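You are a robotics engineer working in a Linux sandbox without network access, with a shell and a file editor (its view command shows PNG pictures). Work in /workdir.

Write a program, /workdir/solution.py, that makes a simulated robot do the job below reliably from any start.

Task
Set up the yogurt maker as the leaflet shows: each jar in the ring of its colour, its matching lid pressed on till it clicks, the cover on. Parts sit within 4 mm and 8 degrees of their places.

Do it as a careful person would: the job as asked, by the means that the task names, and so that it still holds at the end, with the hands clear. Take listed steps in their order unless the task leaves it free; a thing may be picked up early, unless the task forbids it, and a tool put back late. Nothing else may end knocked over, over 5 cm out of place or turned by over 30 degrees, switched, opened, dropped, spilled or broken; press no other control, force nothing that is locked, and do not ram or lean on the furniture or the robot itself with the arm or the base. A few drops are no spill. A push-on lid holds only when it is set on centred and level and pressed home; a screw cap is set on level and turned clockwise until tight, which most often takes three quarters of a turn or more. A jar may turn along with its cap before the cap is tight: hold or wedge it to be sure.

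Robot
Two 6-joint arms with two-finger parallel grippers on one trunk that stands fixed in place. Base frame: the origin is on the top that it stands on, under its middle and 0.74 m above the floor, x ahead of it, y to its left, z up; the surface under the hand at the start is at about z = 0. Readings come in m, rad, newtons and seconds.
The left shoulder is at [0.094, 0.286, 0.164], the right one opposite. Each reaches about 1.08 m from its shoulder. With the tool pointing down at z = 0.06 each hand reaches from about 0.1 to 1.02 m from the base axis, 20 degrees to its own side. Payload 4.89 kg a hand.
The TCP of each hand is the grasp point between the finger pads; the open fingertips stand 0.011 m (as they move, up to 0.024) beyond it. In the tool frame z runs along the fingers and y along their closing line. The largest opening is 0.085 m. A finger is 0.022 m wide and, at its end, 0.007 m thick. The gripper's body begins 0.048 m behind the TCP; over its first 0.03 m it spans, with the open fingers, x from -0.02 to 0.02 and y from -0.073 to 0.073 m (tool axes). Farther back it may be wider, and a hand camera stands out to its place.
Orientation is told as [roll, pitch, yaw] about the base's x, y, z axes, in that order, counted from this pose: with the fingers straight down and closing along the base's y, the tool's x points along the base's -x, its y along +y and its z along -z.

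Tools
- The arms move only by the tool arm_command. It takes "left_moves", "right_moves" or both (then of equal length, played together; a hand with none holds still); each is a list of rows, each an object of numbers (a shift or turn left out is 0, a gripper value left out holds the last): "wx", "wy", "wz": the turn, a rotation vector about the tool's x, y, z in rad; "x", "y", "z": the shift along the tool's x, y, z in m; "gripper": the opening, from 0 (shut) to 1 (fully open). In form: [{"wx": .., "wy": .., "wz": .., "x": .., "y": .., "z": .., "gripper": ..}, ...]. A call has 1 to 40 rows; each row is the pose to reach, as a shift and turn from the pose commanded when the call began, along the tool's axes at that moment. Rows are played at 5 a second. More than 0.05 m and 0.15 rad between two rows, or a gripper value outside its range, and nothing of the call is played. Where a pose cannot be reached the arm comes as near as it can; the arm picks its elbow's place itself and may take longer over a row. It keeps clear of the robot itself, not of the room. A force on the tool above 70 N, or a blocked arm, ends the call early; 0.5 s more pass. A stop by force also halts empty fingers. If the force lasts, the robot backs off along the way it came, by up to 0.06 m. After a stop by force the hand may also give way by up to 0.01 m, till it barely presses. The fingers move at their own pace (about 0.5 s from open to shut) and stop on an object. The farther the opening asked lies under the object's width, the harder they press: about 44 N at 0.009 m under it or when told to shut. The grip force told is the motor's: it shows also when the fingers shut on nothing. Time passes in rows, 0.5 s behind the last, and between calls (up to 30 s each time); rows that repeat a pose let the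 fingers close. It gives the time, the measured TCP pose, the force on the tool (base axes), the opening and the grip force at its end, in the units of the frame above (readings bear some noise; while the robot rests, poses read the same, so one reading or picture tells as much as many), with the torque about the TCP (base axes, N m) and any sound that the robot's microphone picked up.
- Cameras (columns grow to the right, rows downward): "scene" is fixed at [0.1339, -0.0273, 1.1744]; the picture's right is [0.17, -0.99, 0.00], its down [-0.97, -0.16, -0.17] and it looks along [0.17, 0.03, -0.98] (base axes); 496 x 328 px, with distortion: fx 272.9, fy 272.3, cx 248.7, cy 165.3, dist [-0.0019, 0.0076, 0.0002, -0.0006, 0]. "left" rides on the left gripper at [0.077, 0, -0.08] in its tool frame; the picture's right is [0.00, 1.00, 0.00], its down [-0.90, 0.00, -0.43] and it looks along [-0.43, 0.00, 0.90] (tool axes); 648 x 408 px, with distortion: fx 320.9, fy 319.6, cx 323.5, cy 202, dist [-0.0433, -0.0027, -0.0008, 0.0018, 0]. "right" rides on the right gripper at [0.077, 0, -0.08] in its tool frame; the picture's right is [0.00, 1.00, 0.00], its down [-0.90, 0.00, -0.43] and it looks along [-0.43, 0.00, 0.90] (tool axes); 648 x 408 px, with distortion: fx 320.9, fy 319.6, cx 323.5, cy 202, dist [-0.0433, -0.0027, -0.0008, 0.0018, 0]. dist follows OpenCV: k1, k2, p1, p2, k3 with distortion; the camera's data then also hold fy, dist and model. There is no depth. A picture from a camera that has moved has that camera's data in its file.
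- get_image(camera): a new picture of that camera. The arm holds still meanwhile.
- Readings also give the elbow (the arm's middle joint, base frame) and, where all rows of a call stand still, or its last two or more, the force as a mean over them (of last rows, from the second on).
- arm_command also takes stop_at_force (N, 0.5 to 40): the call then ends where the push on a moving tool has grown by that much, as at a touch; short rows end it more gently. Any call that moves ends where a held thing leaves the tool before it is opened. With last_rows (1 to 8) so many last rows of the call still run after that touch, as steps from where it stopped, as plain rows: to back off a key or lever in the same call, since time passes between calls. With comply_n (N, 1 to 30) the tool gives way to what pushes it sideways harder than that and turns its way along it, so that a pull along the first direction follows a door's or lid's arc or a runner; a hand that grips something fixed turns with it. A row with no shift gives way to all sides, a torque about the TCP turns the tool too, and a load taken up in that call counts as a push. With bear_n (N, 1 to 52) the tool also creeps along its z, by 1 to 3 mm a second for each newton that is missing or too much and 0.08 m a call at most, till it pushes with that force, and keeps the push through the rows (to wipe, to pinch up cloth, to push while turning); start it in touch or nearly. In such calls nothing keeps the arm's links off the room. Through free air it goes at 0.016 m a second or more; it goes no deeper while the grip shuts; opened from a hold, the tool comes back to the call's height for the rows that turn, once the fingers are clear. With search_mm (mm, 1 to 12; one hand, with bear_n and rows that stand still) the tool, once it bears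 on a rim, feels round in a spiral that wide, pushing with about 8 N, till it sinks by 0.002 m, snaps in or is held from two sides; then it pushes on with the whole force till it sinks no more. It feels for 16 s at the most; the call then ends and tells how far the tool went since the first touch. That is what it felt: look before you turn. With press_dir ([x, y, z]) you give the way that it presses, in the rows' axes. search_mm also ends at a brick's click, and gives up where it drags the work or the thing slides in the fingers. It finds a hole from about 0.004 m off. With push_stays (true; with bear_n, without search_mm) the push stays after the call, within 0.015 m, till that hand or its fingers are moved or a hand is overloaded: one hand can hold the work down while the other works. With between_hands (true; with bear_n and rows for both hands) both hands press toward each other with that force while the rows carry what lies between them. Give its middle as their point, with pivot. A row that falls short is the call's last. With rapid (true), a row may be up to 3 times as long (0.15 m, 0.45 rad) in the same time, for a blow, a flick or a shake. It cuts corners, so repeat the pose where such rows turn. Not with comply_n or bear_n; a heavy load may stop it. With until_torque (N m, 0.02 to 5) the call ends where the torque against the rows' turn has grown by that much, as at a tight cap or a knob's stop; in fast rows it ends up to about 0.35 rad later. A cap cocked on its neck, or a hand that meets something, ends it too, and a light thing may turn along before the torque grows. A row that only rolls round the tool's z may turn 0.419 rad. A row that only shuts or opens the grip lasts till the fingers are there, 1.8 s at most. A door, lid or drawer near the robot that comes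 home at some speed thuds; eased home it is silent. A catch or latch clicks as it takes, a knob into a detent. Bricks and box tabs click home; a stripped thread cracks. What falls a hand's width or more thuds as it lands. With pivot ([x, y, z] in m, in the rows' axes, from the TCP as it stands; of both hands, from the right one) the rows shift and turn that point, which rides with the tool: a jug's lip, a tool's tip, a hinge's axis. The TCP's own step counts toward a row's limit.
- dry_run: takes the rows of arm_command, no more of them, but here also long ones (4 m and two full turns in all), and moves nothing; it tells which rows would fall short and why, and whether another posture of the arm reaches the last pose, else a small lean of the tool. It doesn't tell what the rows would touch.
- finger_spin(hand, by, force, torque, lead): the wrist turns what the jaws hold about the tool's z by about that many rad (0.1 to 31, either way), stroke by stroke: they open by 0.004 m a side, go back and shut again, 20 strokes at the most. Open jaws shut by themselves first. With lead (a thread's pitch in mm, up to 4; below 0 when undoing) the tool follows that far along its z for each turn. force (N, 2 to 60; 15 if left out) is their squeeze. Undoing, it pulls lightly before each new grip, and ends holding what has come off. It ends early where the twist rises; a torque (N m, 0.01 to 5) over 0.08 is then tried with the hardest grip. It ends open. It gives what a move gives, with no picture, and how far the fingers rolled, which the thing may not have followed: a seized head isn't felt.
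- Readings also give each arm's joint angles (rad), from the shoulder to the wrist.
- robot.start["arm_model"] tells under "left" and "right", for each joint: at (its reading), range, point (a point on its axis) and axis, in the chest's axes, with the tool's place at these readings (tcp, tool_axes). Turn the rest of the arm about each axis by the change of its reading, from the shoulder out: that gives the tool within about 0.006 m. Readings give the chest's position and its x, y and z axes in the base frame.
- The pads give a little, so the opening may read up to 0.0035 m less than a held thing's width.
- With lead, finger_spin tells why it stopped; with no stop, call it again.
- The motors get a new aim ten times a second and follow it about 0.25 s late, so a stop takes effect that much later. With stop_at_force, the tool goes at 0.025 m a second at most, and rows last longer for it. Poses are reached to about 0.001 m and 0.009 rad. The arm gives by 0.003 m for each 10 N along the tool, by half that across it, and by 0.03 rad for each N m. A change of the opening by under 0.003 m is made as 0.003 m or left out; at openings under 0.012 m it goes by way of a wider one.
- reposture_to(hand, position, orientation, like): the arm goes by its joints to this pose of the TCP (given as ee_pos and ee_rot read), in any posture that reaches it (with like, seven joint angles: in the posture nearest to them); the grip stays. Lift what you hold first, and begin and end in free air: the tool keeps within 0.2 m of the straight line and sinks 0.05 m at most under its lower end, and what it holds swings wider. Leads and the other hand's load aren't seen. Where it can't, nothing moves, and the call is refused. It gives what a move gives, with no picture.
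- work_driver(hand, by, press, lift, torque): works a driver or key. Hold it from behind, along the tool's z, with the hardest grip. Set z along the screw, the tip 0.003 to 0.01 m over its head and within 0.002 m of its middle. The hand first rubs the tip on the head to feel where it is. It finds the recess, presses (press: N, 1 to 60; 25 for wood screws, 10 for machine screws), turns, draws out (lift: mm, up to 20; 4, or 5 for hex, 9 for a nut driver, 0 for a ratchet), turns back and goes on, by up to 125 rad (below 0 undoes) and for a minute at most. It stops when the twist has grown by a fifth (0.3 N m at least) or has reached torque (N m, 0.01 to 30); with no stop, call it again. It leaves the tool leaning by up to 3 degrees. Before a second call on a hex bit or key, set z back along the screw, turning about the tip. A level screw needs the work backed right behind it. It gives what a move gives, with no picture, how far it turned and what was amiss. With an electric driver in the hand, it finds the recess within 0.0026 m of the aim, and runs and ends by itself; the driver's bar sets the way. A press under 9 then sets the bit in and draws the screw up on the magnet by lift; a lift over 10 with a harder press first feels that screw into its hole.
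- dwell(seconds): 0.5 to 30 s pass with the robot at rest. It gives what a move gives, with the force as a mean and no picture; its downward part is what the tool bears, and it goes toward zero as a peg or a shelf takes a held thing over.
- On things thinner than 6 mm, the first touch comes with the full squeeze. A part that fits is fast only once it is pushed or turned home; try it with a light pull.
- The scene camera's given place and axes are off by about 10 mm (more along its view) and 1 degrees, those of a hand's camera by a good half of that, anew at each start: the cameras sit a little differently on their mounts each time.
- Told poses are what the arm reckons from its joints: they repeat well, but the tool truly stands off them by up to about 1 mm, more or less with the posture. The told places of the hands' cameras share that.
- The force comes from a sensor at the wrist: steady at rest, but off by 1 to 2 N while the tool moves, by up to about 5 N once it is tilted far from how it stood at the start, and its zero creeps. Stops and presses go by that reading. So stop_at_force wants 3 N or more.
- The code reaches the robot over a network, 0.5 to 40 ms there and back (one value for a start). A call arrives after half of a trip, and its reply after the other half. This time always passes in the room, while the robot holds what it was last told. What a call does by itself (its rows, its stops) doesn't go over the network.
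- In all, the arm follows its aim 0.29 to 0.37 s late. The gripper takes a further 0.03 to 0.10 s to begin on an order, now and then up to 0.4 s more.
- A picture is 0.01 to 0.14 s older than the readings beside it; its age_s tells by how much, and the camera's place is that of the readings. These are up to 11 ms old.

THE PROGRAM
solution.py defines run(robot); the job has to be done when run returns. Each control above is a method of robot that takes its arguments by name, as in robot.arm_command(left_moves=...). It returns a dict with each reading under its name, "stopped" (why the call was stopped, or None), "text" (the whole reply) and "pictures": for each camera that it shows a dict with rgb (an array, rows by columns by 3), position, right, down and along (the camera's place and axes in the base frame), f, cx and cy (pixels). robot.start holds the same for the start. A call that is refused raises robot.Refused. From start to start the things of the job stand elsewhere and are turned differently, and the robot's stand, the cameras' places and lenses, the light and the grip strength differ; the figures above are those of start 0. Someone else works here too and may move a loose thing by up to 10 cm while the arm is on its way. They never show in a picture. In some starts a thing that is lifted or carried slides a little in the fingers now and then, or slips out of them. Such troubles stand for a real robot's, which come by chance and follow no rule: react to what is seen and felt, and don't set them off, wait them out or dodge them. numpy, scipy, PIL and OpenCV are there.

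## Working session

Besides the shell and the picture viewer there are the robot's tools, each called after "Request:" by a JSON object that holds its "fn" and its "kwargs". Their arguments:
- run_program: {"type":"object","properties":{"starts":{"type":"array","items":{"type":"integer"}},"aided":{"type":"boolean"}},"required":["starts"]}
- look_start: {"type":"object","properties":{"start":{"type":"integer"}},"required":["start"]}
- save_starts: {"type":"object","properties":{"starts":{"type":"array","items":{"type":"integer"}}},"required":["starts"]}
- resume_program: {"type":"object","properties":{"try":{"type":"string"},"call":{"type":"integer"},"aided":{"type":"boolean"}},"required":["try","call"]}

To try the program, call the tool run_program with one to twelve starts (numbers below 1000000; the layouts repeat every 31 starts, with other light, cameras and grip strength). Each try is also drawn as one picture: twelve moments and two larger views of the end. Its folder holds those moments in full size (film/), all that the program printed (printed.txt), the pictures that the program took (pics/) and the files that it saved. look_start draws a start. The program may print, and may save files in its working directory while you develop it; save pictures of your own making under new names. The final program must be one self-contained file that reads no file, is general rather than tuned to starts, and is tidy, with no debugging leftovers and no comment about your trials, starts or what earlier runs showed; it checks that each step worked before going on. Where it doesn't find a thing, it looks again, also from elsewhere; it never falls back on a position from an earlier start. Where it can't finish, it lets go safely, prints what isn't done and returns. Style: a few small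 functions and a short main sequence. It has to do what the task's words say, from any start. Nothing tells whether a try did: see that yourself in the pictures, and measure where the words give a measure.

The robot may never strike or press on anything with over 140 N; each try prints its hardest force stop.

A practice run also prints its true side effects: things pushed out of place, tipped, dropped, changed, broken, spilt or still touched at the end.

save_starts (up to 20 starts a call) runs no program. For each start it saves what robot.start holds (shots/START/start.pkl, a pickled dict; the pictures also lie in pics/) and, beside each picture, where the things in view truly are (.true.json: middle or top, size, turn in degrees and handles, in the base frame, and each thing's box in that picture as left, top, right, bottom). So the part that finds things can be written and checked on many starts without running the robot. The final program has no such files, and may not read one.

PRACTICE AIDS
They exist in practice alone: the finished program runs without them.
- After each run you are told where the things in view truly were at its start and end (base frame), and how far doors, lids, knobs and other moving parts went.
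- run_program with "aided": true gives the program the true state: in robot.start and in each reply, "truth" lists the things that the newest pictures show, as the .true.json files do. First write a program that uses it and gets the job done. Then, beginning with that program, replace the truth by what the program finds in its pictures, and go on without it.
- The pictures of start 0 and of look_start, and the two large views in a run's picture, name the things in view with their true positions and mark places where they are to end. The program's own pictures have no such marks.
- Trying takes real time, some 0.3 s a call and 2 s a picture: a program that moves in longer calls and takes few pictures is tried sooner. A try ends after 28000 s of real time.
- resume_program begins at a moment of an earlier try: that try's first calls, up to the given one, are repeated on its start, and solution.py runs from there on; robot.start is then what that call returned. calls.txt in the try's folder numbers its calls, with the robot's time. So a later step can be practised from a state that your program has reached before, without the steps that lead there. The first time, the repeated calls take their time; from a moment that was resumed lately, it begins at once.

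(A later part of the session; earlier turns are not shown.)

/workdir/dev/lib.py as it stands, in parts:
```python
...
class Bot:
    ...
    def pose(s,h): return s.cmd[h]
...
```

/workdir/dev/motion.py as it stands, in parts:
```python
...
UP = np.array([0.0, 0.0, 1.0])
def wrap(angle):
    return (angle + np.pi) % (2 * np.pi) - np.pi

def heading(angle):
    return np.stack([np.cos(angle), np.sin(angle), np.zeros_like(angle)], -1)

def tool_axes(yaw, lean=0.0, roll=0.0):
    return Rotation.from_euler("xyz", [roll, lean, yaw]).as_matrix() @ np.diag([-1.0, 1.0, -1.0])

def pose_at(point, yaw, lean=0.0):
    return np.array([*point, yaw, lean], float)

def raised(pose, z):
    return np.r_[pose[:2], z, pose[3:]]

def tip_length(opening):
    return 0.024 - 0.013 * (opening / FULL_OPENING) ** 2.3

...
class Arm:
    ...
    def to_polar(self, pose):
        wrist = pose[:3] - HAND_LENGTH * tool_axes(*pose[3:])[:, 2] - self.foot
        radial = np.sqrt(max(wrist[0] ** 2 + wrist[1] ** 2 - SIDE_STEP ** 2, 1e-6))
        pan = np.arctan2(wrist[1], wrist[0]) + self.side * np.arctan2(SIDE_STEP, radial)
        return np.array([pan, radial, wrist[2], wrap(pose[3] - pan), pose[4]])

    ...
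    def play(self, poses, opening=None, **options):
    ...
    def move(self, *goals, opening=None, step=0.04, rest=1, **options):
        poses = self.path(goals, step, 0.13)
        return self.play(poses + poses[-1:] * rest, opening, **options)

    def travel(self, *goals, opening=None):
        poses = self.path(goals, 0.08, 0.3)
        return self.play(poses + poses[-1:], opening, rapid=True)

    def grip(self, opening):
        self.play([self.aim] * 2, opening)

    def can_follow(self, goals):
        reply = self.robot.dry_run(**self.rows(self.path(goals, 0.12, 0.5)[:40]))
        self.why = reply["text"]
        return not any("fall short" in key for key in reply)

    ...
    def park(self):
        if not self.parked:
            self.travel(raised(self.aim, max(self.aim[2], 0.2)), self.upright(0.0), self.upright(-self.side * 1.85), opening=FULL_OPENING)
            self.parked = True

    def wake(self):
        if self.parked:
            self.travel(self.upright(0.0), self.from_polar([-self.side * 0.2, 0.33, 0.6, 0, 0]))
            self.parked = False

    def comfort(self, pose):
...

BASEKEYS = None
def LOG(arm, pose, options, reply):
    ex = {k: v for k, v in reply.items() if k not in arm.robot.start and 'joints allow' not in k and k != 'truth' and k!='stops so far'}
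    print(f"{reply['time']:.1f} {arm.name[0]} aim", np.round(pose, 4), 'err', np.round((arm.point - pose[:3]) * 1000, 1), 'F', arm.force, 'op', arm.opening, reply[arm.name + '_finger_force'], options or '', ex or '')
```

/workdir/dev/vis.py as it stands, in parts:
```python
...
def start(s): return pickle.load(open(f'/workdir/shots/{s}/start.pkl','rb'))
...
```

Request:
{"fn": "run_program", "kwargs": {"starts": [1,2,8,22], "aided": true}}

```text
start 1: the program ran to its end; ended at 41 s after 33 calls; force stops 0; side effects: none; picture: runs/007_start1/film.png
truly, at the start (base frame, m): yogurt maker base middle [0.325, 0.024, 0.029], turned -91.0 degrees; jar carrier middle [0.527, 0.364, 0.039], turned 27.0 degrees; strawberry yogurt jar middle [0.103, 0.064, 0.033], turned -99.0 degrees; blueberry yogurt jar middle [0.323, 0.316, 0.033], turned 78.0 degrees; lemon yogurt jar middle [0.198, 0.402, 0.033], turned 56.0 degrees; kiwi yogurt jar middle [0.273, 0.221, 0.033], turned 160.0 degrees; peach yogurt jar middle [0.519, 0.097, 0.033], turned -116.0 degrees; dome cover middle [0.42, -0.276, 0.043], turned -99.0 degrees; red jar lid middle [0.049, -0.15, 0.007], turned -138.0 degrees; purple jar lid middle [0.095, -0.266, 0.007], turned -164.0 degrees; yellow jar lid middle [0.246, -0.181, 0.007], turned 42.0 degrees; green jar lid middle [0.396, -0.467, 0.007], turned -50.0 degrees; orange jar lid middle [0.519, -0.007, 0.007], turned -139.0 degrees; leaflet middle [0.709, -0.022, 0.133], turned -92.0 degrees
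truly, at the end (base frame, m): yogurt maker base middle [0.325, 0.024, 0.029], turned -91.0 degrees; jar carrier middle [0.527, 0.364, 0.039], turned 27.0 degrees; strawberry yogurt jar middle [0.103, 0.064, 0.033], turned -99.0 degrees; blueberry yogurt jar middle [0.323, 0.316, 0.033], turned 78.0 degrees; lemon yogurt jar middle [0.198, 0.402, 0.033], turned 56.0 degrees; kiwi yogurt jar middle [0.273, 0.221, 0.033], turned 160.0 degrees; peach yogurt jar middle [0.519, 0.097, 0.033], turned -116.0 degrees; dome cover middle [0.42, -0.276, 0.043], turned -99.0 degrees; red jar lid middle [0.049, -0.15, 0.007], turned -138.0 degrees; purple jar lid middle [0.095, -0.266, 0.007], turned -164.0 degrees; yellow jar lid middle [0.246, -0.181, 0.007], turned 42.0 degrees; green jar lid middle [0.396, -0.467, 0.007], turned -50.0 degrees; orange jar lid middle [0.519, -0.007, 0.007], turned -139.0 degrees
-1.85    0.    ] err [-0.1  0.8  0. ] F [ 0.6  0.  -0.1] op 0.0851 0.1 {'rapid': True} 
5.7 r aim [ 0.38 -0.4   0.42  0.    0.3 ] err [-0.4  0.  -0.5] F [-1.2  0.4 -0.8] op 0.0851 0.1 {'rapid': True} 
9.9 r aim [0.33 0.27 0.32 0.   0.4 ] err [-1.   0.4  1.7] F [-1.4  0.1 -0.6] op 0.0851 0.0 {'rapid': True} 
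12.6 r aim [ 0.33 -0.05  0.4  -0.    0.35] err [-0.4 -0.5  0.1] F [-1.9  0.2 -0.8] op 0.0851 0.0 {'rapid': True} 
comfort 0.11148786188414031 [0.52087862 0.43128445 0.422      1.83512138 0.        ]
15.2 r aim [ 0.3674 -0.0891  0.18    2.356   0.    ] err [1.1 0.2 0.2] F [-0.2 -0.5 -0.2] op 0.0851 0.1 {'rapid': True} 
comfort 0.22555879481839944 [0.63602012 0.37555879 0.422      0.14897988 0.        ]
17.3 r aim [ 0.2825 -0.0891  0.18    0.785   0.    ] err [ 0.1  0.2 -0.2] F [ 0.2 -0.1 -0.3] op 0.0851 0.2 {'rapid': True} 
comfort 0.11994796171853327 [ 0.96552038  0.58476137  0.422      -1.75052038  0.        ]
19.4 r aim [ 0.2825  0.1371  0.18   -0.785   0.    ] err [-0.1 -0.5 -0.2] F [ 0.3 -0.6 -0.4] op 0.0851 0.0 {'rapid': True} 
comfort -0.01227468638417726 [0.85443844 0.62205497 0.422      3.07274686 0.        ]
every row is in reach
23.9 r aim [-0.1239 -0.2647  0.618   1.85    0.    ] err [ 1.5 -0.1  0.9] F [-0.2  0.3  0. ] op 0.0851 0.1 {'rapid': True} 
27.1 l aim [ 0.3568  0.2231  0.358  -0.2     0.    ] err [ 0.3 -1.5 -0.1] F [-0.1 -0.1  0.6] op 0.0851 0.0 {'rapid': True} 
28.5 l aim [ 0.38  0.4   0.42 -0.    0.3 ] err [-0.6  0.1  0.2] F [ 0.2 -1.3  0.8] op 0.0851 0.1 {'rapid': True} 
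31.8 l aim [ 0.33 -0.27  0.32 -0.    0.4 ] err [ 1.2 -0.2 -0.1] F [-0.8 -0.4  0.6] op 0.0851 0.1 {'rapid': True} 
33.7 l aim [0.33 0.05 0.4  0.   0.35] err [-0.7 -0.1 -0.6] F [-0.3 -1.   0.2] op 0.0851 0.0 {'rapid': True} 
comfort 0.10839859364561065 [-0.48998594  0.50002414  0.422      -1.86601406  0.        ]
36.3 l aim [ 0.4381  0.0664  0.18   -2.356   0.    ] err [ 0.3 -0.1  0.6] F [0.  0.4 0.3] op 0.0851 0.1 {'rapid': True} 
comfort 0.18819536835174522 [-0.80955477  0.36075942  0.422       0.02455477  0.        ]
38.4 l aim [ 0.2118  0.0664  0.18   -0.785   0.    ] err [ 0.3  0.  -0.5] F [ 1.4  0.2 -0.5] op 0.0851 0.1 {'rapid': True} 
comfort 0.12206573195582254 [-0.94434268  0.44416149  0.422       1.72934268  0.        ]
40.5 l aim [ 0.2118 -0.0184  0.18    0.785   0.    ] err [-0.6  0.1  0.5] F [0.2 0.6 0.2] op 0.0851 0.0 {'rapid': True} 
comfort -0.003157409398954858 [-0.62557409  0.56326053  0.422       2.98157409  0.        ]
every row is in reach
done

start 2: the program ran to its end; ended at 42 s after 36 calls; force stops 0; side effects: none; picture: runs/007_start2/film.png
truly, at the start (base frame, m): yogurt maker base middle [0.41, -0.007, 0.029], turned 88.0 degrees; jar carrier middle [0.454, 0.245, 0.039], turned 1.0 degrees; strawberry yogurt jar middle [0.183, 0.029, 0.033], turned -146.0 degrees; blueberry yogurt jar middle [0.463, 0.459, 0.033], turned 39.0 degrees; lemon yogurt jar middle [0.282, 0.393, 0.033], turned -164.0 degrees; kiwi yogurt jar middle [0.219, 0.273, 0.033], turned -79.0 degrees; peach yogurt jar middle [0.201, 0.163, 0.033], turned -105.0 degrees; dome cover middle [0.468, -0.273, 0.043], turned -84.0 degrees; red jar lid middle [0.183, -0.079, 0.007], turned 175.0 degrees; purple jar lid middle [0.173, -0.33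, 0.007], turned 168.0 degrees; yellow jar lid middle [0.206, -0.256, 0.007], turned 93.0 degrees; green jar lid middle [0.083, -0.163, 0.007], turned -118.0 degrees; orange jar lid middle [0.25, -0.169, 0.007], turned 2.0 degrees; leaflet middle [0.72, -0.012, 0.133], turned -91.0 degrees
truly, at the end (base frame, m): yogurt maker base middle [0.41, -0.007, 0.029], turned 88.0 degrees; jar carrier middle [0.454, 0.245, 0.039], turned 1.0 degrees; strawberry yogurt jar middle [0.183, 0.029, 0.033], turned -146.0 degrees; blueberry yogurt jar middle [0.463, 0.459, 0.033], turned 39.0 degrees; lemon yogurt jar middle [0.282, 0.393, 0.033], turned -164.0 degrees; kiwi yogurt jar middle [0.219, 0.273, 0.033], turned -79.0 degrees; peach yogurt jar middle [0.201, 0.163, 0.033], turned -105.0 degrees; dome cover middle [0.468, -0.273, 0.043], turned -84.0 degrees; red jar lid middle [0.183, -0.079, 0.007], turned 175.0 degrees; purple jar lid middle [0.173, -0.33, 0.007], turned 168.0 degrees; yellow jar lid middle [0.206, -0.256, 0.007], turned 93.0 degrees; green jar lid middle [0.083, -0.163, 0.007], turned -118.0 degrees; orange jar lid middle [0.25, -0.169, 0.007], turned 2.0 degrees; leaflet middle [0.72, -0.012, 0.133], turned -91.0 degrees
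[ 0.38 -0.4   0.42  0.    0.3 ] err [-0.  -0.1  0.2] F [-0.6 -0.2  0.4] op 0.0852 0.1 {'rapid': True} 
9.1 r aim [0.33 0.27 0.32 0.   0.4 ] err [-1.4 -0.3 -1.5] F [-0.9 -0.4  0.3] op 0.0852 0.0 {'rapid': True} 
11.1 r aim [ 0.33 -0.05  0.4  -0.    0.35] err [ 0.9  0.1 -0.2] F [-0.5  0.1  0.6] op 0.0852 0.1 {'rapid': True} 
comfort 0.09717151583900235 [0.37771516 0.4753294  0.422      1.97828484 0.        ]
13.6 r aim [ 0.4524 -0.1201  0.18    2.356   0.    ] err [ 1.  -0.2  0.3] F [ 0.1 -0.1  0.3] op 0.0852 0.0 {'rapid': True} 
comfort 0.2581001263672611 [0.45554684 0.40810013 0.422      0.32945316 0.        ]
15.8 r aim [ 0.3675 -0.1201  0.18    0.785   0.    ] err [0.2 0.5 0.1] F [ 0.3  0.2 -0.2] op 0.0852 0.1 {'rapid': True} 
comfort 0.13448618457962913 [ 0.82013815  0.59449159  0.422      -1.60513815  0.        ]
18.0 r aim [ 0.3675  0.1061  0.18   -0.785   0.    ] err [-0.2  0.3  0.4] F [ 0.2 -0.3  0.4] op 0.0852 0.0 {'rapid': True} 
comfort -0.013038095023734365 [ 0.72438095  0.64253726  0.422      -3.08038095  0.        ]
every row is in reach
22.3 r aim [-0.1239 -0.2647  0.618   1.85    0.    ] err [ 2.2 -0.9  1.5] F [0.1 0.6 0.1] op 0.0852 0.1 {'rapid': True} 
25.4 l aim [ 0.3568  0.2231  0.358  -0.2     0.    ] err [ 0.3 -0.6  0.8] F [-0.1  0.8  0. ] op 0.0852 0.2 {'rapid': True} 
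26.9 l aim [ 0.38  0.4   0.42 -0.    0.3 ] err [ 0.2 -0.7  0. ] F [-0.2  0.5 -0.3] op 0.0852 0.1 {'rapid': True} 
30.4 l aim [ 0.33 -0.27  0.32 -0.    0.4 ] err [0.1 0.4 0. ] F [-0.3  0.7  0.3] op 0.0852 0.0 {'rapid': True} 
32.4 l aim [0.33 0.05 0.4  0.   0.35] err [-0.8  0.2 -0.6] F [ 0.   0.4 -0.2] op 0.0852 0.0 {'rapid': True} 
comfort 0.10624825518399833 [-0.46848255  0.58686646  0.422      -1.88751745  0.        ]
34.9 l aim [ 0.5231  0.0354  0.18   -2.356   0.    ] err [-0.4 -0.3  0.3] F [0.3 0.1 0. ] op 0.0852 0.2 {'rapid': True} 
comfort 0.24448319949701092 [-0.71764982  0.43136011  0.422      -0.06735018  0.        ]
37.2 l aim [ 0.2968  0.0354  0.18   -0.785   0.    ] err [-0.4  0.3 -0.4] F [0.6 0.7 0.2] op 0.0852 0.1 {'rapid': True} 
comfort 0.13192345627494603 [-0.84576544  0.50838853  0.422       1.63076544  0.        ]
39.4 l aim [ 0.2968 -0.0494  0.18    0.785   0.    ] err [ 1.1 -0.1 -0.4] F [-1.1 -0.1  0.1] op 0.0852 0.1 {'rapid': True} 
comfort 0.0006451101057152187 [-0.5875489   0.64568888  0.422       2.9435489   0.        ]
41.6 l aim [ 0.5231 -0.0494  0.18    2.356   0.    ] err [0.4 0.3 1. ] F [-0.8  0.2  0.4] op 0.0852 0.0 {'rapid': True} 
done

start 8: the program ran to its end; ended at 42 s after 37 calls; force stops 0; side effects: none; picture: runs/007_start8/film.png
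truly, at the start (base frame, m): yogurt maker base middle [0.339, 0.203, 0.029], turned -94.0 degrees; jar carrier middle [0.45, 0.562, 0.039], turned 1.0 degrees; strawberry yogurt jar middle [0.287, 0.381, 0.033], turned -31.0 degrees; blueberry yogurt jar middle [0.242, 0.647, 0.033], turned 155.0 degrees; lemon yogurt jar middle [0.42, 0.369, 0.033], turned 85.0 degrees; kiwi yogurt jar middle [0.278, 0.484, 0.033], turned -35.0 degrees; dome cover middle [0.481, -0.043, 0.043], turned -89.0 degrees; red jar lid middle [0.509, 0.259, 0.007], turned -7.0 degrees; purple jar lid middle [0.303, -0.173, 0.007], turned -67.0 degrees; yellow jar lid middle [0.29, -0.023, 0.007], turned -126.0 degrees; green jar lid middle [0.469, -0.213, 0.007], turned 33.0 degrees; orange jar lid middle [0.142, 0.045, 0.007], turned 66.0 degrees; leaflet middle [0.717, 0.199, 0.133], turned -91.0 degrees
truly, at the end (base frame, m): yogurt maker base middle [0.339, 0.203, 0.029], turned -94.0 degrees; jar carrier middle [0.45, 0.562, 0.039], turned 1.0 degrees; strawberry yogurt jar middle [0.287, 0.381, 0.033], turned -31.0 degrees; blueberry yogurt jar middle [0.242, 0.647, 0.033], turned 155.0 degrees; lemon yogurt jar middle [0.42, 0.369, 0.033], turned 85.0 degrees; kiwi yogurt jar middle [0.278, 0.484, 0.033], turned -35.0 degrees; peach yogurt jar middle [0.08, 0.253, 0.033], turned -158.0 degrees; dome cover middle [0.481, -0.043, 0.043], turned -89.0 degrees; red jar lid middle [0.509, 0.259, 0.007], turned -7.0 degrees; purple jar lid middle [0.303, -0.173, 0.007], turned -67.0 degrees; yellow jar lid middle [0.29, -0.023, 0.007], turned -126.0 degrees; green jar lid middle [0.469, -0.213, 0.007], turned 33.0 degrees; orange jar lid middle [0.142, 0.045, 0.007], turned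 66.0 degrees; leaflet middle [0.717, 0.199, 0.133], turned -91.0 degrees
  0.4 ] err [-3.  -0.   1.6] F [-0.9 -0.4 -0.2] op 0.0851 0.1 {'rapid': True} 
11.3 r aim [ 0.33 -0.05  0.4  -0.    0.35] err [-0.6 -0.3 -0.8] F [-0.5 -0.6  0.1] op 0.0851 0.1 {'rapid': True} 
comfort 0.13781295989995332 [0.7841296  0.58761941 0.422      1.5718704  0.        ]
13.8 r aim [0.3814 0.0899 0.18   2.356  0.    ] err [-0.5  0.  -0.4] F [-0.3  0.4 -0.2] op 0.0851 0.1 {'rapid': True} 
comfort 0.2839271369825625 [ 0.89572863  0.5458637   0.422      -0.11072863  0.        ]
15.9 r aim [0.2965 0.0899 0.18   0.785  0.    ] err [-0.  -0.3 -0.3] F [ 0.1 -0.3 -0.3] op 0.0851 0.0 {'rapid': True} 
comfort 0.10197940230393032 [ 1.08571031  0.76148715  0.422      -1.87071031  0.        ]
18.0 r aim [ 0.2965  0.3161  0.18   -0.785   0.    ] err [0.2 0.4 1.8] F [ 0.  -0.6 -0.4] op 0.0851 0.0 {'rapid': True} 
comfort 0.0014346533485023018 [0.99153184 0.79199416 0.422      2.93565347 0.        ]
right hand would fall short: row 7, 8, 9, 10 (row 7: joint 6 at its end (1 is at the shoulder); short by 0.002 m and 1.728 rad; another posture of the arm reaches the last pose)
23.1 r aim [-0.1239 -0.2647  0.618   1.85    0.    ] err [ 2.1 -0.8 -0.1] F [ 0.1  0.5 -0.2] op 0.0851 0.1 {'rapid': True} 
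26.1 l aim [ 0.3568  0.2231  0.358  -0.2     0.    ] err [-1.4  0.7 -2.3] F [0.  0.2 0.2] op 0.0851 0.1 {'rapid': True} 
27.6 l aim [ 0.38  0.4   0.42 -0.    0.3 ] err [-0.3  0.4 -1.3] F [0.2 0.7 0.3] op 0.0851 0.1 {'rapid': True} 
31.1 l aim [ 0.33 -0.27  0.32 -0.    0.4 ] err [ 2.6 -0.2 -0.7] F [0.3 1.5 0.3] op 0.0851 0.1 {'rapid': True} 
32.9 l aim [0.33 0.05 0.4  0.   0.35] err [ 1.8 -0.  -0.4] F [0.1 1.1 0.5] op 0.0851 0.0 {'rapid': True} 
comfort 0.06953049287103123 [-0.10130493  0.40777111  0.422      -2.25469507  0.        ]
35.4 l aim [ 0.4521  0.2454  0.18   -2.356   0.    ] err [-0.7  1.4  2.2] F [0.1 0.4 0.1] op 0.0851 0.0 {'rapid': True} 
comfort 0.05010141623845549 [-0.2210867   0.20010142  0.422      -0.5639133   0.        ]
37.5 l aim [ 0.2258  0.2454  0.18   -0.785   0.    ] err [-0.  -0.6  0.3] F [0.6 0.4 0.1] op 0.0851 0.0 {'rapid': True} 
comfort 0.12717791071930587 [-0.55160019  0.27717791  0.422       1.33660019  0.        ]
39.6 l aim [0.2258 0.1606 0.18   0.785  0.    ] err [ 0.1 -0.1  0.4] F [-0.3  0.1 -0.1] op 0.0851 0.1 {'rapid': True} 
comfort 0.029848227305065048 [-0.29551773  0.45069113  0.422       2.65151773  0.        ]
41.7 l aim [0.4521 0.1606 0.18   2.356  0.    ] err [-0.   0.4 -1.1] F [-0.2 -0.2  0.5] op 0.0851 0.0 {'rapid': True} 
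done

start 22: the program ran to its end; ended at 39 s after 33 calls; force stops 0; side effects: none; picture: runs/007_start22/film.png
truly, at the start (base frame, m): yogurt maker base middle [0.311, -0.094, 0.029], turned -78.0 degrees; jar carrier middle [0.419, 0.301, 0.039], turned 89.0 degrees; strawberry yogurt jar middle [0.317, 0.089, 0.033], turned -79.0 degrees; blueberry yogurt jar middle [0.261, 0.299, 0.033], turned 85.0 degrees; lemon yogurt jar middle [0.4, 0.137, 0.033], turned -113.0 degrees; kiwi yogurt jar middle [0.094, 0.111, 0.033], turned -123.0 degrees; peach yogurt jar middle [0.1, -0.141, 0.033], turned -35.0 degrees; dome cover middle [0.469, -0.408, 0.043], turned -99.0 degrees; red jar lid middle [0.508, 0.012, 0.007], turned 174.0 degrees; yellow jar lid middle [0.493, -0.081, 0.007], turned 13.0 degrees; green jar lid middle [0.243, -0.514, 0.007], turned -158.0 degrees; orange jar lid middle [0.299, -0.297, 0.007], turned 96.0 degrees; leaflet middle [0.707, -0.033, 0.133], turned -90.0 degrees
truly, at the end (base frame, m): yogurt maker base middle [0.311, -0.094, 0.029], turned -78.0 degrees; jar carrier middle [0.419, 0.301, 0.039], turned 89.0 degrees; strawberry yogurt jar middle [0.317, 0.089, 0.033], turned -79.0 degrees; blueberry yogurt jar middle [0.261, 0.299, 0.033], turned 85.0 degrees; lemon yogurt jar middle [0.4, 0.137, 0.033], turned -113.0 degrees; kiwi yogurt jar middle [0.094, 0.111, 0.033], turned -123.0 degrees; peach yogurt jar middle [0.1, -0.141, 0.033], turned -35.0 degrees; dome cover middle [0.469, -0.408, 0.043], turned -99.0 degrees; red jar lid middle [0.508, 0.012, 0.007], turned 174.0 degrees; purple jar lid middle [0.217, -0.388, 0.007], turned -172.0 degrees; yellow jar lid middle [0.493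, -0.081, 0.007], turned 13.0 degrees; green jar lid middle [0.243, -0.514, 0.007], turned -158.0 degrees; orange jar lid middle [0.299, -0.297, 0.007], turned 96.0 degrees
   0.    ] err [ 0.1  1.  -0.2] F [ 0.5 -0.4  0.3] op 0.0852 0.0 {'rapid': True} 
5.8 r aim [ 0.38 -0.4   0.42  0.    0.3 ] err [ 0.2 -0.3 -0.4] F [ 0.2 -0.2 -0.2] op 0.0852 0.0 {'rapid': True} 
9.2 r aim [ 0.33  0.27  0.32 -0.    0.4 ] err [-0.7  0.4  2.5] F [ 0.6 -0.6  0.5] op 0.0852 0.1 {'rapid': True} 
11.1 r aim [ 0.33 -0.05  0.4  -0.    0.35] err [ 0.4  0.1 -0.3] F [ 0.4 -0.1  0.3] op 0.0852 0.0 {'rapid': True} 
comfort 0.08429554528955868 [0.24895545 0.33680447 0.422      2.10704455 0.        ]
13.6 r aim [ 0.3534 -0.2071  0.18    2.356   0.    ] err [ 0.7 -0.8  1.3] F [0.  0.2 0.4] op 0.0852 0.0 {'rapid': True} 
comfort 0.11616906705814697 [0.32932798 0.26616907 0.422      0.45567202 0.        ]
15.7 r aim [ 0.2685 -0.2071  0.18    0.785   0.    ] err [0.1 0.1 0.1] F [ 0.1 -0.4  0.2] op 0.0852 0.1 {'rapid': True} 
comfort 0.13168217411400646 [ 0.84817826  0.46728438  0.422      -1.63317826  0.        ]
17.8 r aim [ 0.2685  0.0191  0.18   -0.785   0.    ] err [ 0.1 -0.6 -0.5] F [ 0.  -0.3  0.2] op 0.0852 0.0 {'rapid': True} 
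comfort -0.013126068838547323 [ 0.72526069  0.51086081  0.422      -3.08126069  0.        ]
every row is in reach
21.9 r aim [-0.1239 -0.2647  0.618   1.85    0.    ] err [ 0.4 -2.2 -2. ] F [-0.2  0.3  0.2] op 0.0852 0.1 {'rapid': True} 
24.9 l aim [ 0.3568  0.2231  0.358  -0.2     0.    ] err [-0.6 -0.6 -0.2] F [ 0.4  0.  -0.1] op 0.0852 0.1 {'rapid': True} 
26.4 l aim [ 0.38  0.4   0.42 -0.    0.3 ] err [-0.  -0.5  0. ] F [ 1.2 -0.2 -0.3] op 0.0852 0.1 {'rapid': True} 
29.8 l aim [ 0.33 -0.27  0.32 -0.    0.4 ] err [ 0.4  0.1 -0.5] F [ 1.5 -0.1 -0.2] op 0.0852 0.0 {'rapid': True} 
31.9 l aim [0.33 0.05 0.4  0.   0.35] err [-0.7  0.1 -0.3] F [ 1.  -0.4 -0.2] op 0.0852 0.0 {'rapid': True} 
comfort 0.12803852888401882 [-0.68638529  0.58051245  0.422      -1.66961471  0.        ]
34.4 l aim [ 0.4241 -0.0516  0.18   -2.356   0.    ] err [0.5 0.5 0.3] F [0.2 0.  0.2] op 0.0852 0.1 {'rapid': True} 
comfort 0.2724782059366274 [-1.01021794  0.47272579  0.422       0.22521794  0.        ]
36.4 l aim [ 0.1978 -0.0516  0.18   -0.785   0.    ] err [-0.8 -1.3 -0.9] F [ 0.8  0.4 -0.1] op 0.0852 0.0 {'rapid': True} 
comfort 0.1073025378584383 [-1.09197462  0.55732014  0.422       1.87697462  0.        ]
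38.5 l aim [ 0.1978 -0.1364  0.18    0.785   0.    ] err [ 0.9 -0.  -0.4] F [-0.1  0.   0. ] op 0.0852 0.1 {'rapid': True} 
comfort -0.018873029299210222 [-0.78845501  0.65135907  0.422      -3.13873029  0.        ]
every row is in reach
done
```

```bash
cd /workdir; ls runs; grep -hE "short|reach|stopped|comfort -" runs/*_start{1,2,8,22}/printed.txt | cut -c1-260; cut -c1-130 runs/*_start22/printed.txt | grep -v comfort
```

```text
002_start1
004_start0
005_start0
006_start0
007_start1
007_start2
007_start22
007_start8
comfort -0.01227468638417726 [0.85443844 0.62205497 0.422      3.07274686 0.        ]
every row is in reach
comfort -0.003157409398954858 [-0.62557409  0.56326053  0.422       2.98157409  0.        ]
every row is in reach
comfort -0.013038095023734365 [ 0.72438095  0.64253726  0.422      -3.08038095  0.        ]
every row is in reach
right hand would fall short: row 7, 8, 9, 10 (row 7: joint 6 at its end (1 is at the shoulder); short by 0.002 m and 1.728 rad; another posture of the arm reaches the last pose)
comfort -0.013126068838547323 [ 0.72526069  0.51086081  0.422      -3.08126069  0.        ]
every row is in reach
comfort -0.018873029299210222 [-0.78845501  0.65135907  0.422      -3.13873029  0.        ]
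every row is in reach
4.1 l aim [-0.1239  0.2647  0.618  -1.85    0.    ] err [ 0.1  1.  -0.2] F [ 0.5 -0.4  0.3] op 0.0852 0.0 {'rapid': True} 
5.8 r aim [ 0.38 -0.4   0.42  0.    0.3 ] err [ 0.2 -0.3 -0.4] F [ 0.2 -0.2 -0.2] op 0.0852 0.0 {'rapid': True} 
9.2 r aim [ 0.33  0.27  0.32 -0.    0.4 ] err [-0.7  0.4  2.5] F [ 0.6 -0.6  0.5] op 0.0852 0.1 {'rapid': True} 
11.1 r aim [ 0.33 -0.05  0.4  -0.    0.35] err [ 0.4  0.1 -0.3] F [ 0.4 -0.1  0.3] op 0.0852 0.0 {'rapid': True} 
13.6 r aim [ 0.3534 -0.2071  0.18    2.356   0.    ] err [ 0.7 -0.8  1.3] F [0.  0.2 0.4] op 0.0852 0.0 {'rapid': True} 
15.7 r aim [ 0.2685 -0.2071  0.18    0.785   0.    ] err [0.1 0.1 0.1] F [ 0.1 -0.4  0.2] op 0.0852 0.1 {'rapid': True} 
17.8 r aim [ 0.2685  0.0191  0.18   -0.785   0.    ] err [ 0.1 -0.6 -0.5] F [ 0.  -0.3  0.2] op 0.0852 0.0 {'rapid': True} 
every row is in reach
21.9 r aim [-0.1239 -0.2647  0.618   1.85    0.    ] err [ 0.4 -2.2 -2. ] F [-0.2  0.3  0.2] op 0.0852 0.1 {'rapid': True} 
24.9 l aim [ 0.3568  0.2231  0.358  -0.2     0.    ] err [-0.6 -0.6 -0.2] F [ 0.4  0.  -0.1] op 0.0852 0.1 {'rapid': True} 
26.4 l aim [ 0.38  0.4   0.42 -0.    0.3 ] err [-0.  -0.5  0. ] F [ 1.2 -0.2 -0.3] op 0.0852 0.1 {'rapid': True} 
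29.8 l aim [ 0.33 -0.27  0.32 -0.    0.4 ] err [ 0.4  0.1 -0.5] F [ 1.5 -0.1 -0.2] op 0.0852 0.0 {'rapid': True} 
31.9 l aim [0.33 0.05 0.4  0.   0.35] err [-0.7  0.1 -0.3] F [ 1.  -0.4 -0.2] op 0.0852 0.0 {'rapid': True} 
34.4 l aim [ 0.4241 -0.0516  0.18   -2.356   0.    ] err [0.5 0.5 0.3] F [0.2 0.  0.2] op 0.0852 0.1 {'rapid': True} 
36.4 l aim [ 0.1978 -0.0516  0.18   -0.785   0.    ] err [-0.8 -1.3 -0.9] F [ 0.8  0.4 -0.1] op 0.0852 0.0 {'rapid': True} 
38.5 l aim [ 0.1978 -0.1364  0.18    0.785   0.    ] err [ 0.9 -0.  -0.4] F [-0.1  0.   0. ] op 0.0852 0.1 {'rapid': True} 
every row is in reach
done
```

```bash
cd /workdir; df -h . | tail -1; python3 - <<'E'
s=open('dev/motion.py').read()
s=s.replace("BASEKEYS = None\n","import builtins\n_f=open('log.txt','w')\ndef print(*a): builtins.print(*a,file=_f,flush=True)\nnp.set_printoptions(suppress=True,linewidth=200)\n")
s=s.replace("and k!='stops so far'}","and k!='stops so far' and 'mean force' not in k}; ex={k:(v[:45] if isinstance(v,str) else v) for k,v in ex.items()}")
s+='''
def hand_balls(opening):
    tip, half = tip_length(opening), opening / 2
    side = [(0.007, half + 0.004, tip - 0.004, 0.005), (-0.007, half + 0.004, tip - 0.004, 0.005), (0, half + 0.006, tip - 0.025, 0.012),
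            (0, half + 0.012, -0.03, 0.016), (0, 0.055, -0.066, 0.02)]
    return np.array(side + [(x, -y, z, r) for x, y, z, r in side] + [(0, 0, -0.085, 0.037), (0.08, 0, -0.092, 0.033)])

def clearance(pose, opening, posts, back):
    balls = hand_balls(opening)
    centres = pose[:3] + balls[:, :3] @ tool_axes(*pose[3:]).T
    gaps = [0.8 * (back + 0.7 * centres[:, 2] - centres[:, 0])]
    for x, y, radius, top in posts:
        beside = np.hypot(centres[:, 0] - x, centres[:, 1] - y) - radius
        gaps.append(np.hypot(np.maximum(beside, 0), np.maximum(centres[:, 2] - top, 0)))
    return (np.min(gaps, axis=0) - balls[:, 3]).min()
'''
open('dev/motion.py','w').write(s)
E
cat > dev/exp3.py <<'E'
JARS=dict(red='strawberry',purple='blueberry',yellow='lemon',green='kiwi',orange='peach')
ORDER=['red','purple','yellow','green','orange']
def run(robot):
    L,R=Arm(robot,'left'),Arm(robot,'right')
    T={t['name']:t for t in robot.start['truth']}
    log=[]; st={}
    def pic(a,tag,name=None):
        r=robot.get_image(camera=a.name)
        T.update({t['name']:t for t in r['truth']})
        log.append(dict(tag=tag,name=name,arm=a.name,pic=r['pictures'][a.name],point=a.point,axes=a.axes,opening=a.opening,truth=r.get('truth')))
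        if name: t=T[name]; print('  PIC',len(log)-1,tag,name,t['centre'],'yaw',t['yaw'],'tilt',t['tilt'],'intool',np.round(1000*a.axes.T@(centre(name)-a.point),1), '' if name in [x['name'] for x in r['truth']] else 'UNSEEN')
    def use(a):
        (R if a is L else L).park(); a.wake(); st['arm']=a; return a
    def centre(n):
        t=T[n]; c=np.array(t['centre'])
        return c-0.006*heading(np.radians(t['yaw']-90)) if n=='jar carrier' else c
    def posts(skip):
        out=[(*centre(n)[:2],t['size'][0]/2,t['foot_top_z'][1]) for n,t in T.items() if n not in (skip,'leaflet','jar carrier')]
        return out+[(0,0,0.05,0.13),(0.06,0.42,0.08,0.22),(0.06,-0.42,0.08,0.22)]
    def settle(a,g):
        for _ in range(2):
            if np.linalg.norm(a.point-g[:3])<0.0005: break
            a.move(g)
    def plan(n,z,w,carry,yaws=None):
        c=centre(n); opts=[]; P=posts(n); back=max(0.5,c[0]+T[n]['size'][0]/2)
        for a in (L,R):
            for lean in (0,0.15,0.3,0.45,-0.15,-0.3):
                for yaw in (np.arange(16)*np.pi/8 if yaws is None else yaws):
                    g=pose_at([c[0],c[1],z+0.011*abs(np.sin(lean))],wrap(yaw),lean)
                    com=min(a.comfort(g),a.comfort(raised(g,carry))); cl=clearance(g,w,P,back)
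                    if com>0 and cl>0.001:
                        opts.append((2*abs(lean)+0.2*(lean<0)+0.3*(a is not st['arm'])+30*max(0,0.015-cl)+10*max(0,0.03-com)+0.03*abs(a.to_polar(g)[3]),a,g,cl,com))
        opts.sort(key=lambda o:o[0])
        for k,(cost,a,g,cl,com) in enumerate(opts[:40]):
            use(a)
            if a.can_follow([raised(a.aim,max(a.aim[2],carry)),raised(g,carry),raised(g,g[2]-0.003)]):
                print('PLAN',n,k,a.name,np.round(g,3),'cl %.3f com %.3f'%(cl,com)); return a,g
            print('  refused',n,a.name,np.round(g,3),'cl %.3f com %.3f'%(cl,com),a.why[:130])
        print('NOPLAN',n,len(opts)); return None,None
    def pick(n,z,width,carry,yaws=None):
        for attempt in range(3):
            if T[n]['tilt']>5 or T[n]['foot_top_z'][0]>0.004: print('FALLEN',T[n]); return None
            w=min(0.085,width+0.014); a,g=plan(n,z,w,carry,yaws)
            if a is None: return None
            c=centre(n)
            a.travel(raised(a.aim,max(a.aim[2],carry)),raised(g,carry),opening=0.085); a.move(raised(g,T[n]['size'][2]+0.045)); pic(a,'hover',n)
            if np.linalg.norm(centre(n)-c)>0.004: print('MOVED',n,c,centre(n)); continue
            a.move(g,opening=w); settle(a,g); a.grip(0); pic(a,'held table',n)
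            if a.opening<width-0.006:
                print('MISSED',n); a.grip(w); a.move(raised(g,carry),opening=0.085); pic(a,'lost',n); continue
            if a.move(raised(g,carry),step=0.02) and a.opening>width-0.006: return a
            print('SLIPPED in lift',n,a.point); a.move(raised(g,0.25),opening=0.085); pic(a,'lost',n)
    def place(n,z,width,carry,target,yaws,lead,yawsfn=None):
        for attempt in range(3):
            a=pick(n,z,width,carry,yawsfn() if yawsfn else None)
            if a is None: return None
            lean=a.aim[4]; off=a.axes.T@(np.r_[centre(n)[:2],0]-np.r_[a.point[:2],a.point[2]-(carry-z-0.011*abs(np.sin(lean)))])
            q=target(); gs=[pose_at(q-tool_axes(y,lean)@off,wrap(y),lean) for y in yaws(a)]
            g=max(gs,key=lambda g:min(a.comfort(g),0.03)-0.001*abs(a.to_polar(g)[3]))
            if a.move(raised(g,carry),raised(g,g[2]+lead+0.03)) and a.opening>width-0.006:
                pic(a,'over',n)
                d=target()-centre(n); g[:2]=a.point[:2]+d[:2]; g[2]=a.point[2]+d[2]+T[n]['size'][2]/2
                ok=a.move(raised(g,g[2]+lead+0.004))
                if ok:
                    settle(a,raised(g,g[2]+lead+0.004)); a.move(raised(g,g[2]-0.004),step=0.002,stop_at_force=6)
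                    print('  left',round(a.point[2]-g[2],4))
                    if 'lid' in n:
                        a.play([a.aim]*3,bear_n=30,search_mm=4,press_dir=(a.axes.T@-UP).tolist())
                    elif a.point[2]>g[2]+0.0015: a.play([a.aim]*3,bear_n=10,search_mm=5,press_dir=(a.axes.T@-UP).tolist())
                    print('  left',round(a.point[2]-g[2],4))
                    a.grip(width+0.012); a.move(raised(a.aim,carry)); a.grip(0.085); pic(a,'done',n); return a
            print('SLIPPED in carry',n,a.point); a.move(raised(a.aim,0.25),opening=0.085); pic(a,'lost',n)
    try:
        for a in (R,L):
            use(a); s=a.side
            for x,y,z,yaw,lean in ((0.38,0.4*s,0.42,0,0.3),(0.33,0.05*s,0.4,0,0.35),(0.33,-0.27*s,0.32,0,0.4)):
                a.travel(pose_at([x,y,z],yaw,lean)); pic(a,'survey')
            b=centre('yogurt maker base'); pan=a.to_polar(pose_at(b,0))[0]
            for k,yaw in enumerate(pan+np.array([-2.356,-0.785,0.785,2.356])):
                p=b-0.11*heading(yaw)+0.05*(-1)**k*heading(yaw+np.pi/2)
                g=pose_at([p[0],p[1],0.18],wrap(yaw))
                if a.comfort(g)<0 or not a.can_follow([g]): print('calib refused',a.comfort(g),getattr(a,'why','')); continue
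                a.travel(g); pic(a,'calib')
        B='yogurt maker base'; front=lambda n: np.radians(T[n]['yaw']-90)
        C='jar carrier'
        place(C,0.078,0.024,0.17,lambda:np.r_[centre(B)[:2],0.026],lambda a:[a.aim[3]+front(B)-front(C)],0.016,
              lambda:[y for y in np.arange(16)*np.pi/8 if min(a.comfort(pose_at([*centre(B)[:2],0.1],y+front(B)-front(C))) for a in (L,R))>0.02])
        ring=lambda k: front(C)+k*2*np.pi/5
        todo=sorted(range(5),key=lambda k:-np.linalg.norm(centre(JARS[ORDER[k]]+' yogurt jar')-L.foot))
        for k in todo:
            place(JARS[ORDER[k]]+' yogurt jar',0.045,0.052,0.17,lambda:np.r_[(centre(C)+0.063*heading(ring(k)))[:2],0.026],lambda a:[ring(k),ring(k)+np.pi],0.016)
        for k in sorted(range(5),key=lambda k:np.linalg.norm(centre(ORDER[k]+' jar lid')-R.foot)):
            J=JARS[ORDER[k]]+' yogurt jar'
            if abs(T[J]['foot_top_z'][1]-0.092)<0.003:
                place(ORDER[k]+' jar lid',0.022,0.054,0.15,lambda:np.r_[centre(J)[:2],0.082],lambda a:[ring(k),ring(k)+np.pi],0.011)
        place('dome cover',0.092,0.031,0.215,lambda:np.r_[centre(B)[:2],0.05],lambda a:[a.aim[3],0],0.009)
    finally:
        pickle.dump(dict(log=log,truth=T),open('log.pkl','wb'))
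E
cat dev/motion.py dev/exp3.py > solution.py
```

```text
/dev/vda        252G  1.7G   80G   2% /
```

Request:
{"fn": "run_program", "kwargs": {"starts": [0,3,6,11,20,29], "aided": true}}

```text
start 0: the program ran to its end; ended at 359 s after 230 calls; force stops 0; side effects: none; picture: runs/008_start0/film.png
truly, at the start (base frame, m): yogurt maker base middle [0.328, 0.01, 0.029], turned -91.0 degrees; jar carrier middle [0.481, 0.264, 0.039], turned 89.0 degrees; strawberry yogurt jar middle [0.331, 0.215, 0.033], turned -102.0 degrees; blueberry yogurt jar middle [0.338, 0.438, 0.033], turned 142.0 degrees; lemon yogurt jar middle [0.201, 0.362, 0.033], turned -81.0 degrees; kiwi yogurt jar middle [0.094, 0.175, 0.033], turned -178.0 degrees; peach yogurt jar middle [0.147, 0.046, 0.033], turned -122.0 degrees; dome cover middle [0.486, -0.279, 0.043], turned -87.0 degrees; red jar lid middle [0.274, -0.151, 0.007], turned -154.0 degrees; purple jar lid middle [0.17, -0.274, 0.007], turned 87.0 degrees; yellow jar lid middle [0.229, -0.37, 0.007], turned 50.0 degrees; green jar lid middle [0.284, -0.261, 0.007], turned -4.0 degrees; orange jar lid middle [0.147, -0.055, 0.007], turned -113.0 degrees; leaflet middle [0.712, -0.026, 0.133], turned -91.0 degrees
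truly, at the end (base frame, m): yogurt maker base middle [0.328, 0.01, 0.029], turned -91.0 degrees; jar carrier middle [0.321, 0.01, 0.065], turned -92.0 degrees; strawberry yogurt jar middle [0.265, 0.013, 0.059], turned -59.0 degrees; blueberry yogurt jar middle [0.398, 0.445, 0.026], turned 100.0 degrees; lemon yogurt jar middle [0.377, -0.029, 0.059], turned 150.0 degrees; kiwi yogurt jar middle [0.381, 0.044, 0.059], turned -76.0 degrees; peach yogurt jar middle [0.31, 0.071, 0.059], turned -97.0 degrees; dome cover middle [0.328, 0.01, 0.093], turned -87.0 degrees; red jar lid middle [0.265, 0.014, 0.09], turned -81.0 degrees; purple jar lid middle [0.17, -0.274, 0.007], turned 87.0 degrees; yellow jar lid middle [0.376, -0.029, 0.09], turned 80.0 degrees; green jar lid middle [0.381, 0.045, 0.09], turned 99.0 degrees; orange jar lid middle [0.31, 0.071, 0.09], turned -119.0 degrees; leaflet middle [0.712, -0.026, 0.133], turned -91.0 degrees

start 3: the program ran to its end; ended at 405 s after 280 calls; force stops 0; side effects: none; picture: runs/008_start3/film.png
truly, at the start (base frame, m): yogurt maker base middle [0.276, 0.0, 0.029], turned -90.0 degrees; jar carrier middle [0.382, 0.295, 0.039], turned -78.0 degrees; strawberry yogurt jar middle [0.51, -0.014, 0.033], turned -80.0 degrees; blueberry yogurt jar middle [0.303, 0.498, 0.033], turned -157.0 degrees; lemon yogurt jar middle [0.208, 0.239, 0.033], turned -100.0 degrees; peach yogurt jar middle [0.178, 0.325, 0.033], turned 146.0 degrees; dome cover middle [0.397, -0.308, 0.043], turned -129.0 degrees; red jar lid middle [0.428, -0.016, 0.007], turned 91.0 degrees; purple jar lid middle [0.051, -0.107, 0.007], turned -124.0 degrees; yellow jar lid middle [0.118, 0.029, 0.007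], turned -67.0 degrees; green jar lid middle [0.201, -0.37, 0.007], turned 107.0 degrees; orange jar lid middle [0.181, -0.264, 0.007], turned -95.0 degrees; leaflet middle [0.662, 0.021, 0.133], turned -90.0 degrees
truly, at the end (base frame, m): yogurt maker base middle [0.276, 0.0, 0.029], turned -90.0 degrees; jar carrier middle [0.27, 0.0, 0.065], turned -88.0 degrees; strawberry yogurt jar middle [0.214, -0.004, 0.059], turned -27.0 degrees; blueberry yogurt jar middle [0.259, -0.061, 0.059], turned 83.0 degrees; lemon yogurt jar middle [0.328, -0.036, 0.059], turned -174.0 degrees; kiwi yogurt jar middle [0.326, 0.038, 0.059], turned 25.0 degrees; peach yogurt jar middle [0.255, 0.06, 0.059], turned 172.0 degrees; dome cover middle [0.276, 0.001, 0.093], turned -127.0 degrees; red jar lid middle [0.213, -0.004, 0.09], turned -87.0 degrees; purple jar lid middle [0.259, -0.06, 0.09], turned -25.0 degrees; yellow jar lid middle [0.329, -0.035, 0.09], turned -58.0 degrees; green jar lid middle [0.326, 0.038, 0.09], turned -80.0 degrees; orange jar lid middle [0.255, 0.06, 0.09], turned -99.0 degrees; leaflet middle [0.662, 0.021, 0.133], turned -90.0 degrees

start 6: the program ran to its end; ended at 420 s after 292 calls; force stops 0; side effects: none; picture: runs/008_start6/film.png
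truly, at the start (base frame, m): yogurt maker base middle [0.355, -0.058, 0.029], turned -88.0 degrees; jar carrier middle [0.47, 0.198, 0.039], turned -70.0 degrees; strawberry yogurt jar middle [0.295, 0.115, 0.033], turned -83.0 degrees; blueberry yogurt jar middle [0.49, 0.366, 0.033], turned -45.0 degrees; lemon yogurt jar middle [0.151, 0.302, 0.033], turned -118.0 degrees; kiwi yogurt jar middle [0.137, -0.112, 0.033], turned 103.0 degrees; peach yogurt jar middle [0.11, 0.112, 0.033], turned 32.0 degrees; dome cover middle [0.479, -0.316, 0.043], turned -91.0 degrees; red jar lid middle [0.307, -0.259, 0.007], turned -77.0 degrees; purple jar lid middle [0.154, -0.278, 0.007], turned 148.0 degrees; yellow jar lid middle [0.091, -0.006, 0.007], turned 176.0 degrees; green jar lid middle [0.278, -0.547, 0.007], turned -5.0 degrees; orange jar lid middle [0.254, -0.371, 0.007], turned -164.0 degrees; leaflet middle [0.712, -0.046, 0.133], turned -91.0 degrees
truly, at the end (base frame, m): yogurt maker base middle [0.355, -0.058, 0.029], turned -88.0 degrees; jar carrier middle [0.35, -0.059, 0.065], turned -88.0 degrees; strawberry yogurt jar middle [0.293, -0.061, 0.059], turned -41.0 degrees; blueberry yogurt jar middle [0.339, -0.119, 0.059], turned -128.0 degrees; lemon yogurt jar middle [0.408, -0.093, 0.059], turned 142.0 degrees; kiwi yogurt jar middle [0.405, -0.019, 0.059], turned -123.0 degrees; peach yogurt jar middle [0.333, 0.001, 0.059], turned 34.0 degrees; dome cover middle [0.355, -0.058, 0.093], turned -91.0 degrees; red jar lid middle [0.293, -0.061, 0.089], turned -78.0 degrees; purple jar lid middle [0.34, -0.119, 0.09], turned 109.0 degrees; yellow jar lid middle [0.408, -0.093, 0.09], turned -17.0 degrees; green jar lid middle [0.405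, -0.018, 0.09], turned 77.0 degrees; orange jar lid middle [0.333, 0.001, 0.09], turned -168.0 degrees; leaflet middle [0.712, -0.046, 0.133], turned -91.0 degrees

start 11: the program ran to its end; ended at 350 s after 260 calls; force stops 0; side effects: none; picture: runs/008_start11/film.png
truly, at the start (base frame, m): yogurt maker base middle [0.413, -0.091, 0.029], turned 160.0 degrees; jar carrier middle [0.472, 0.306, 0.039], turned 97.0 degrees; strawberry yogurt jar middle [0.149, -0.036, 0.033], turned 2.0 degrees; blueberry yogurt jar middle [0.306, 0.289, 0.033], turned 63.0 degrees; lemon yogurt jar middle [0.445, 0.125, 0.033], turned 82.0 degrees; kiwi yogurt jar middle [0.323, 0.095, 0.033], turned -91.0 degrees; peach yogurt jar middle [0.204, 0.105, 0.033], turned -120.0 degrees; dome cover middle [0.552, -0.403, 0.043], turned -89.0 degrees; red jar lid middle [0.074, -0.132, 0.007], turned 58.0 degrees; purple jar lid middle [0.188, -0.39, 0.007], turned -39.0 degrees; yellow jar lid middle [0.219, -0.218, 0.007], turned -48.0 degrees; green jar lid middle [0.327, -0.306, 0.007], turned -77.0 degrees; orange jar lid middle [0.189, -0.121, 0.007], turned -9.0 degrees; leaflet middle [0.699, -0.043, 0.133], turned -94.0 degrees
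truly, at the end (base frame, m): yogurt maker base middle [0.413, -0.091, 0.029], turned 160.0 degrees; jar carrier middle [0.415, -0.086, 0.065], turned 158.0 degrees; strawberry yogurt jar middle [0.436, -0.032, 0.059], turned -18.0 degrees; blueberry yogurt jar middle [0.364, -0.052, 0.059], turned 47.0 degrees; lemon yogurt jar middle [0.36, -0.126, 0.059], turned 163.0 degrees; kiwi yogurt jar middle [0.427, -0.153, 0.059], turned -132.0 degrees; peach yogurt jar middle [0.198, 0.014, 0.025], turned 45.0 degrees; dome cover middle [0.414, -0.09, 0.093], turned -67.0 degrees; red jar lid middle [0.436, -0.032, 0.09], turned 61.0 degrees; purple jar lid middle [0.364, -0.052, 0.09], turned 60.0 degrees; yellow jar lid middle [0.36, -0.126, 0.09], turned 55.0 degrees; green jar lid middle [0.427, -0.153, 0.089], turned -84.0 degrees; orange jar lid middle [0.189, -0.121, 0.007], turned -9.0 degrees; leaflet middle [0.699, -0.043, 0.133], turned -94.0 degrees

start 20: the program ran to its end; ended at 423 s after 288 calls; force stops 0; side effects: none; picture: runs/008_start20/film.png
truly, at the start (base frame, m): jar carrier middle [0.396, 0.31, 0.039], turned 161.0 degrees; strawberry yogurt jar middle [0.075, 0.285, 0.033], turned 23.0 degrees; blueberry yogurt jar middle [0.229, 0.386, 0.033], turned -139.0 degrees; lemon yogurt jar middle [0.232, 0.212, 0.033], turned -10.0 degrees; kiwi yogurt jar middle [0.103, -0.041, 0.033], turned -99.0 degrees; dome cover middle [0.472, -0.236, 0.043], turned -91.0 degrees; purple jar lid middle [0.043, -0.295, 0.007], turned -42.0 degrees; yellow jar lid middle [0.09, -0.185, 0.007], turned -148.0 degrees; green jar lid middle [0.228, -0.297, 0.007], turned 56.0 degrees; orange jar lid middle [0.436, -0.06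, 0.007], turned 7.0 degrees; leaflet middle [0.655, 0.1, 0.133], turned -90.0 degrees
truly, at the end (base frame, m): yogurt maker base middle [0.265, 0.049, 0.029], turned -94.0 degrees; jar carrier middle [0.258, 0.049, 0.065], turned -90.0 degrees; strawberry yogurt jar middle [0.201, 0.05, 0.059], turned -22.0 degrees; blueberry yogurt jar middle [0.244, -0.01, 0.059], turned -112.0 degrees; lemon yogurt jar middle [0.315, 0.011, 0.059], turned -86.0 degrees; kiwi yogurt jar middle [0.316, 0.085, 0.059], turned -172.0 degrees; peach yogurt jar middle [0.244, 0.108, 0.059], turned 135.0 degrees; dome cover middle [0.265, 0.05, 0.093], turned -92.0 degrees; red jar lid middle [0.201, 0.05, 0.09], turned -125.0 degrees; purple jar lid middle [0.244, -0.01, 0.09], turned -62.0 degrees; yellow jar lid middle [0.315, 0.011, 0.09], turned -116.0 degrees; green jar lid middle [0.316, 0.085, 0.09], turned 162.0 degrees; orange jar lid middle [0.244, 0.108, 0.089], turned 3.0 degrees; leaflet middle [0.655, 0.1, 0.133], turned -90.0 degrees

start 29: the program ran to its end; ended at 410 s after 273 calls; force stops 0; side effects: none; picture: runs/008_start29/film.png
truly, at the start (base frame, m): yogurt maker base middle [0.345, -0.117, 0.029], turned -87.0 degrees; jar carrier middle [0.463, 0.148, 0.039], turned -71.0 degrees; strawberry yogurt jar middle [0.112, 0.025, 0.033], turned 61.0 degrees; blueberry yogurt jar middle [0.458, 0.343, 0.033], turned -41.0 degrees; lemon yogurt jar middle [0.295, 0.228, 0.033], turned 75.0 degrees; kiwi yogurt jar middle [0.354, 0.36, 0.033], turned -134.0 degrees; peach yogurt jar middle [0.209, 0.159, 0.033], turned -104.0 degrees; dome cover middle [0.478, -0.402, 0.043], turned -85.0 degrees; red jar lid middle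 [0.523, -0.055, 0.007], turned 131.0 degrees; purple jar lid middle [0.008, -0.26, 0.007], turned -57.0 degrees; yellow jar lid middle [0.114, -0.169, 0.007], turned -27.0 degrees; green jar lid middle [0.213, -0.481, 0.007], turned 157.0 degrees; orange jar lid middle [0.29, -0.308, 0.007], turned 53.0 degrees; leaflet middle [0.707, -0.145, 0.133], turned -88.0 degrees
truly, at the end (base frame, m): yogurt maker base middle [0.345, -0.117, 0.029], turned -87.0 degrees; jar carrier middle [0.34, -0.118, 0.065], turned -85.0 degrees; strawberry yogurt jar middle [0.283, -0.123, 0.059], turned -135.0 degrees; blueberry yogurt jar middle [0.331, -0.179, 0.059], turned -119.0 degrees; lemon yogurt jar middle [0.399, -0.15, 0.059], turned 89.0 degrees; kiwi yogurt jar middle [0.394, -0.077, 0.059], turned -94.0 degrees; peach yogurt jar middle [0.322, -0.059, 0.059], turned -100.0 degrees; dome cover middle [0.345, -0.118, 0.093], turned -62.0 degrees; red jar lid middle [0.283, -0.123, 0.09], turned 157.0 degrees; purple jar lid middle [0.331, -0.179, 0.09], turned -70.0 degrees; yellow jar lid middle [0.399, -0.15, 0.09], turned 9.0 degrees; green jar lid middle [0.394, -0.077, 0.09], turned 152.0 degrees; orange jar lid middle [0.322, -0.059, 0.09], turned 53.0 degrees; leaflet middle [0.707, -0.145, 0.133], turned -88.0 degrees
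```

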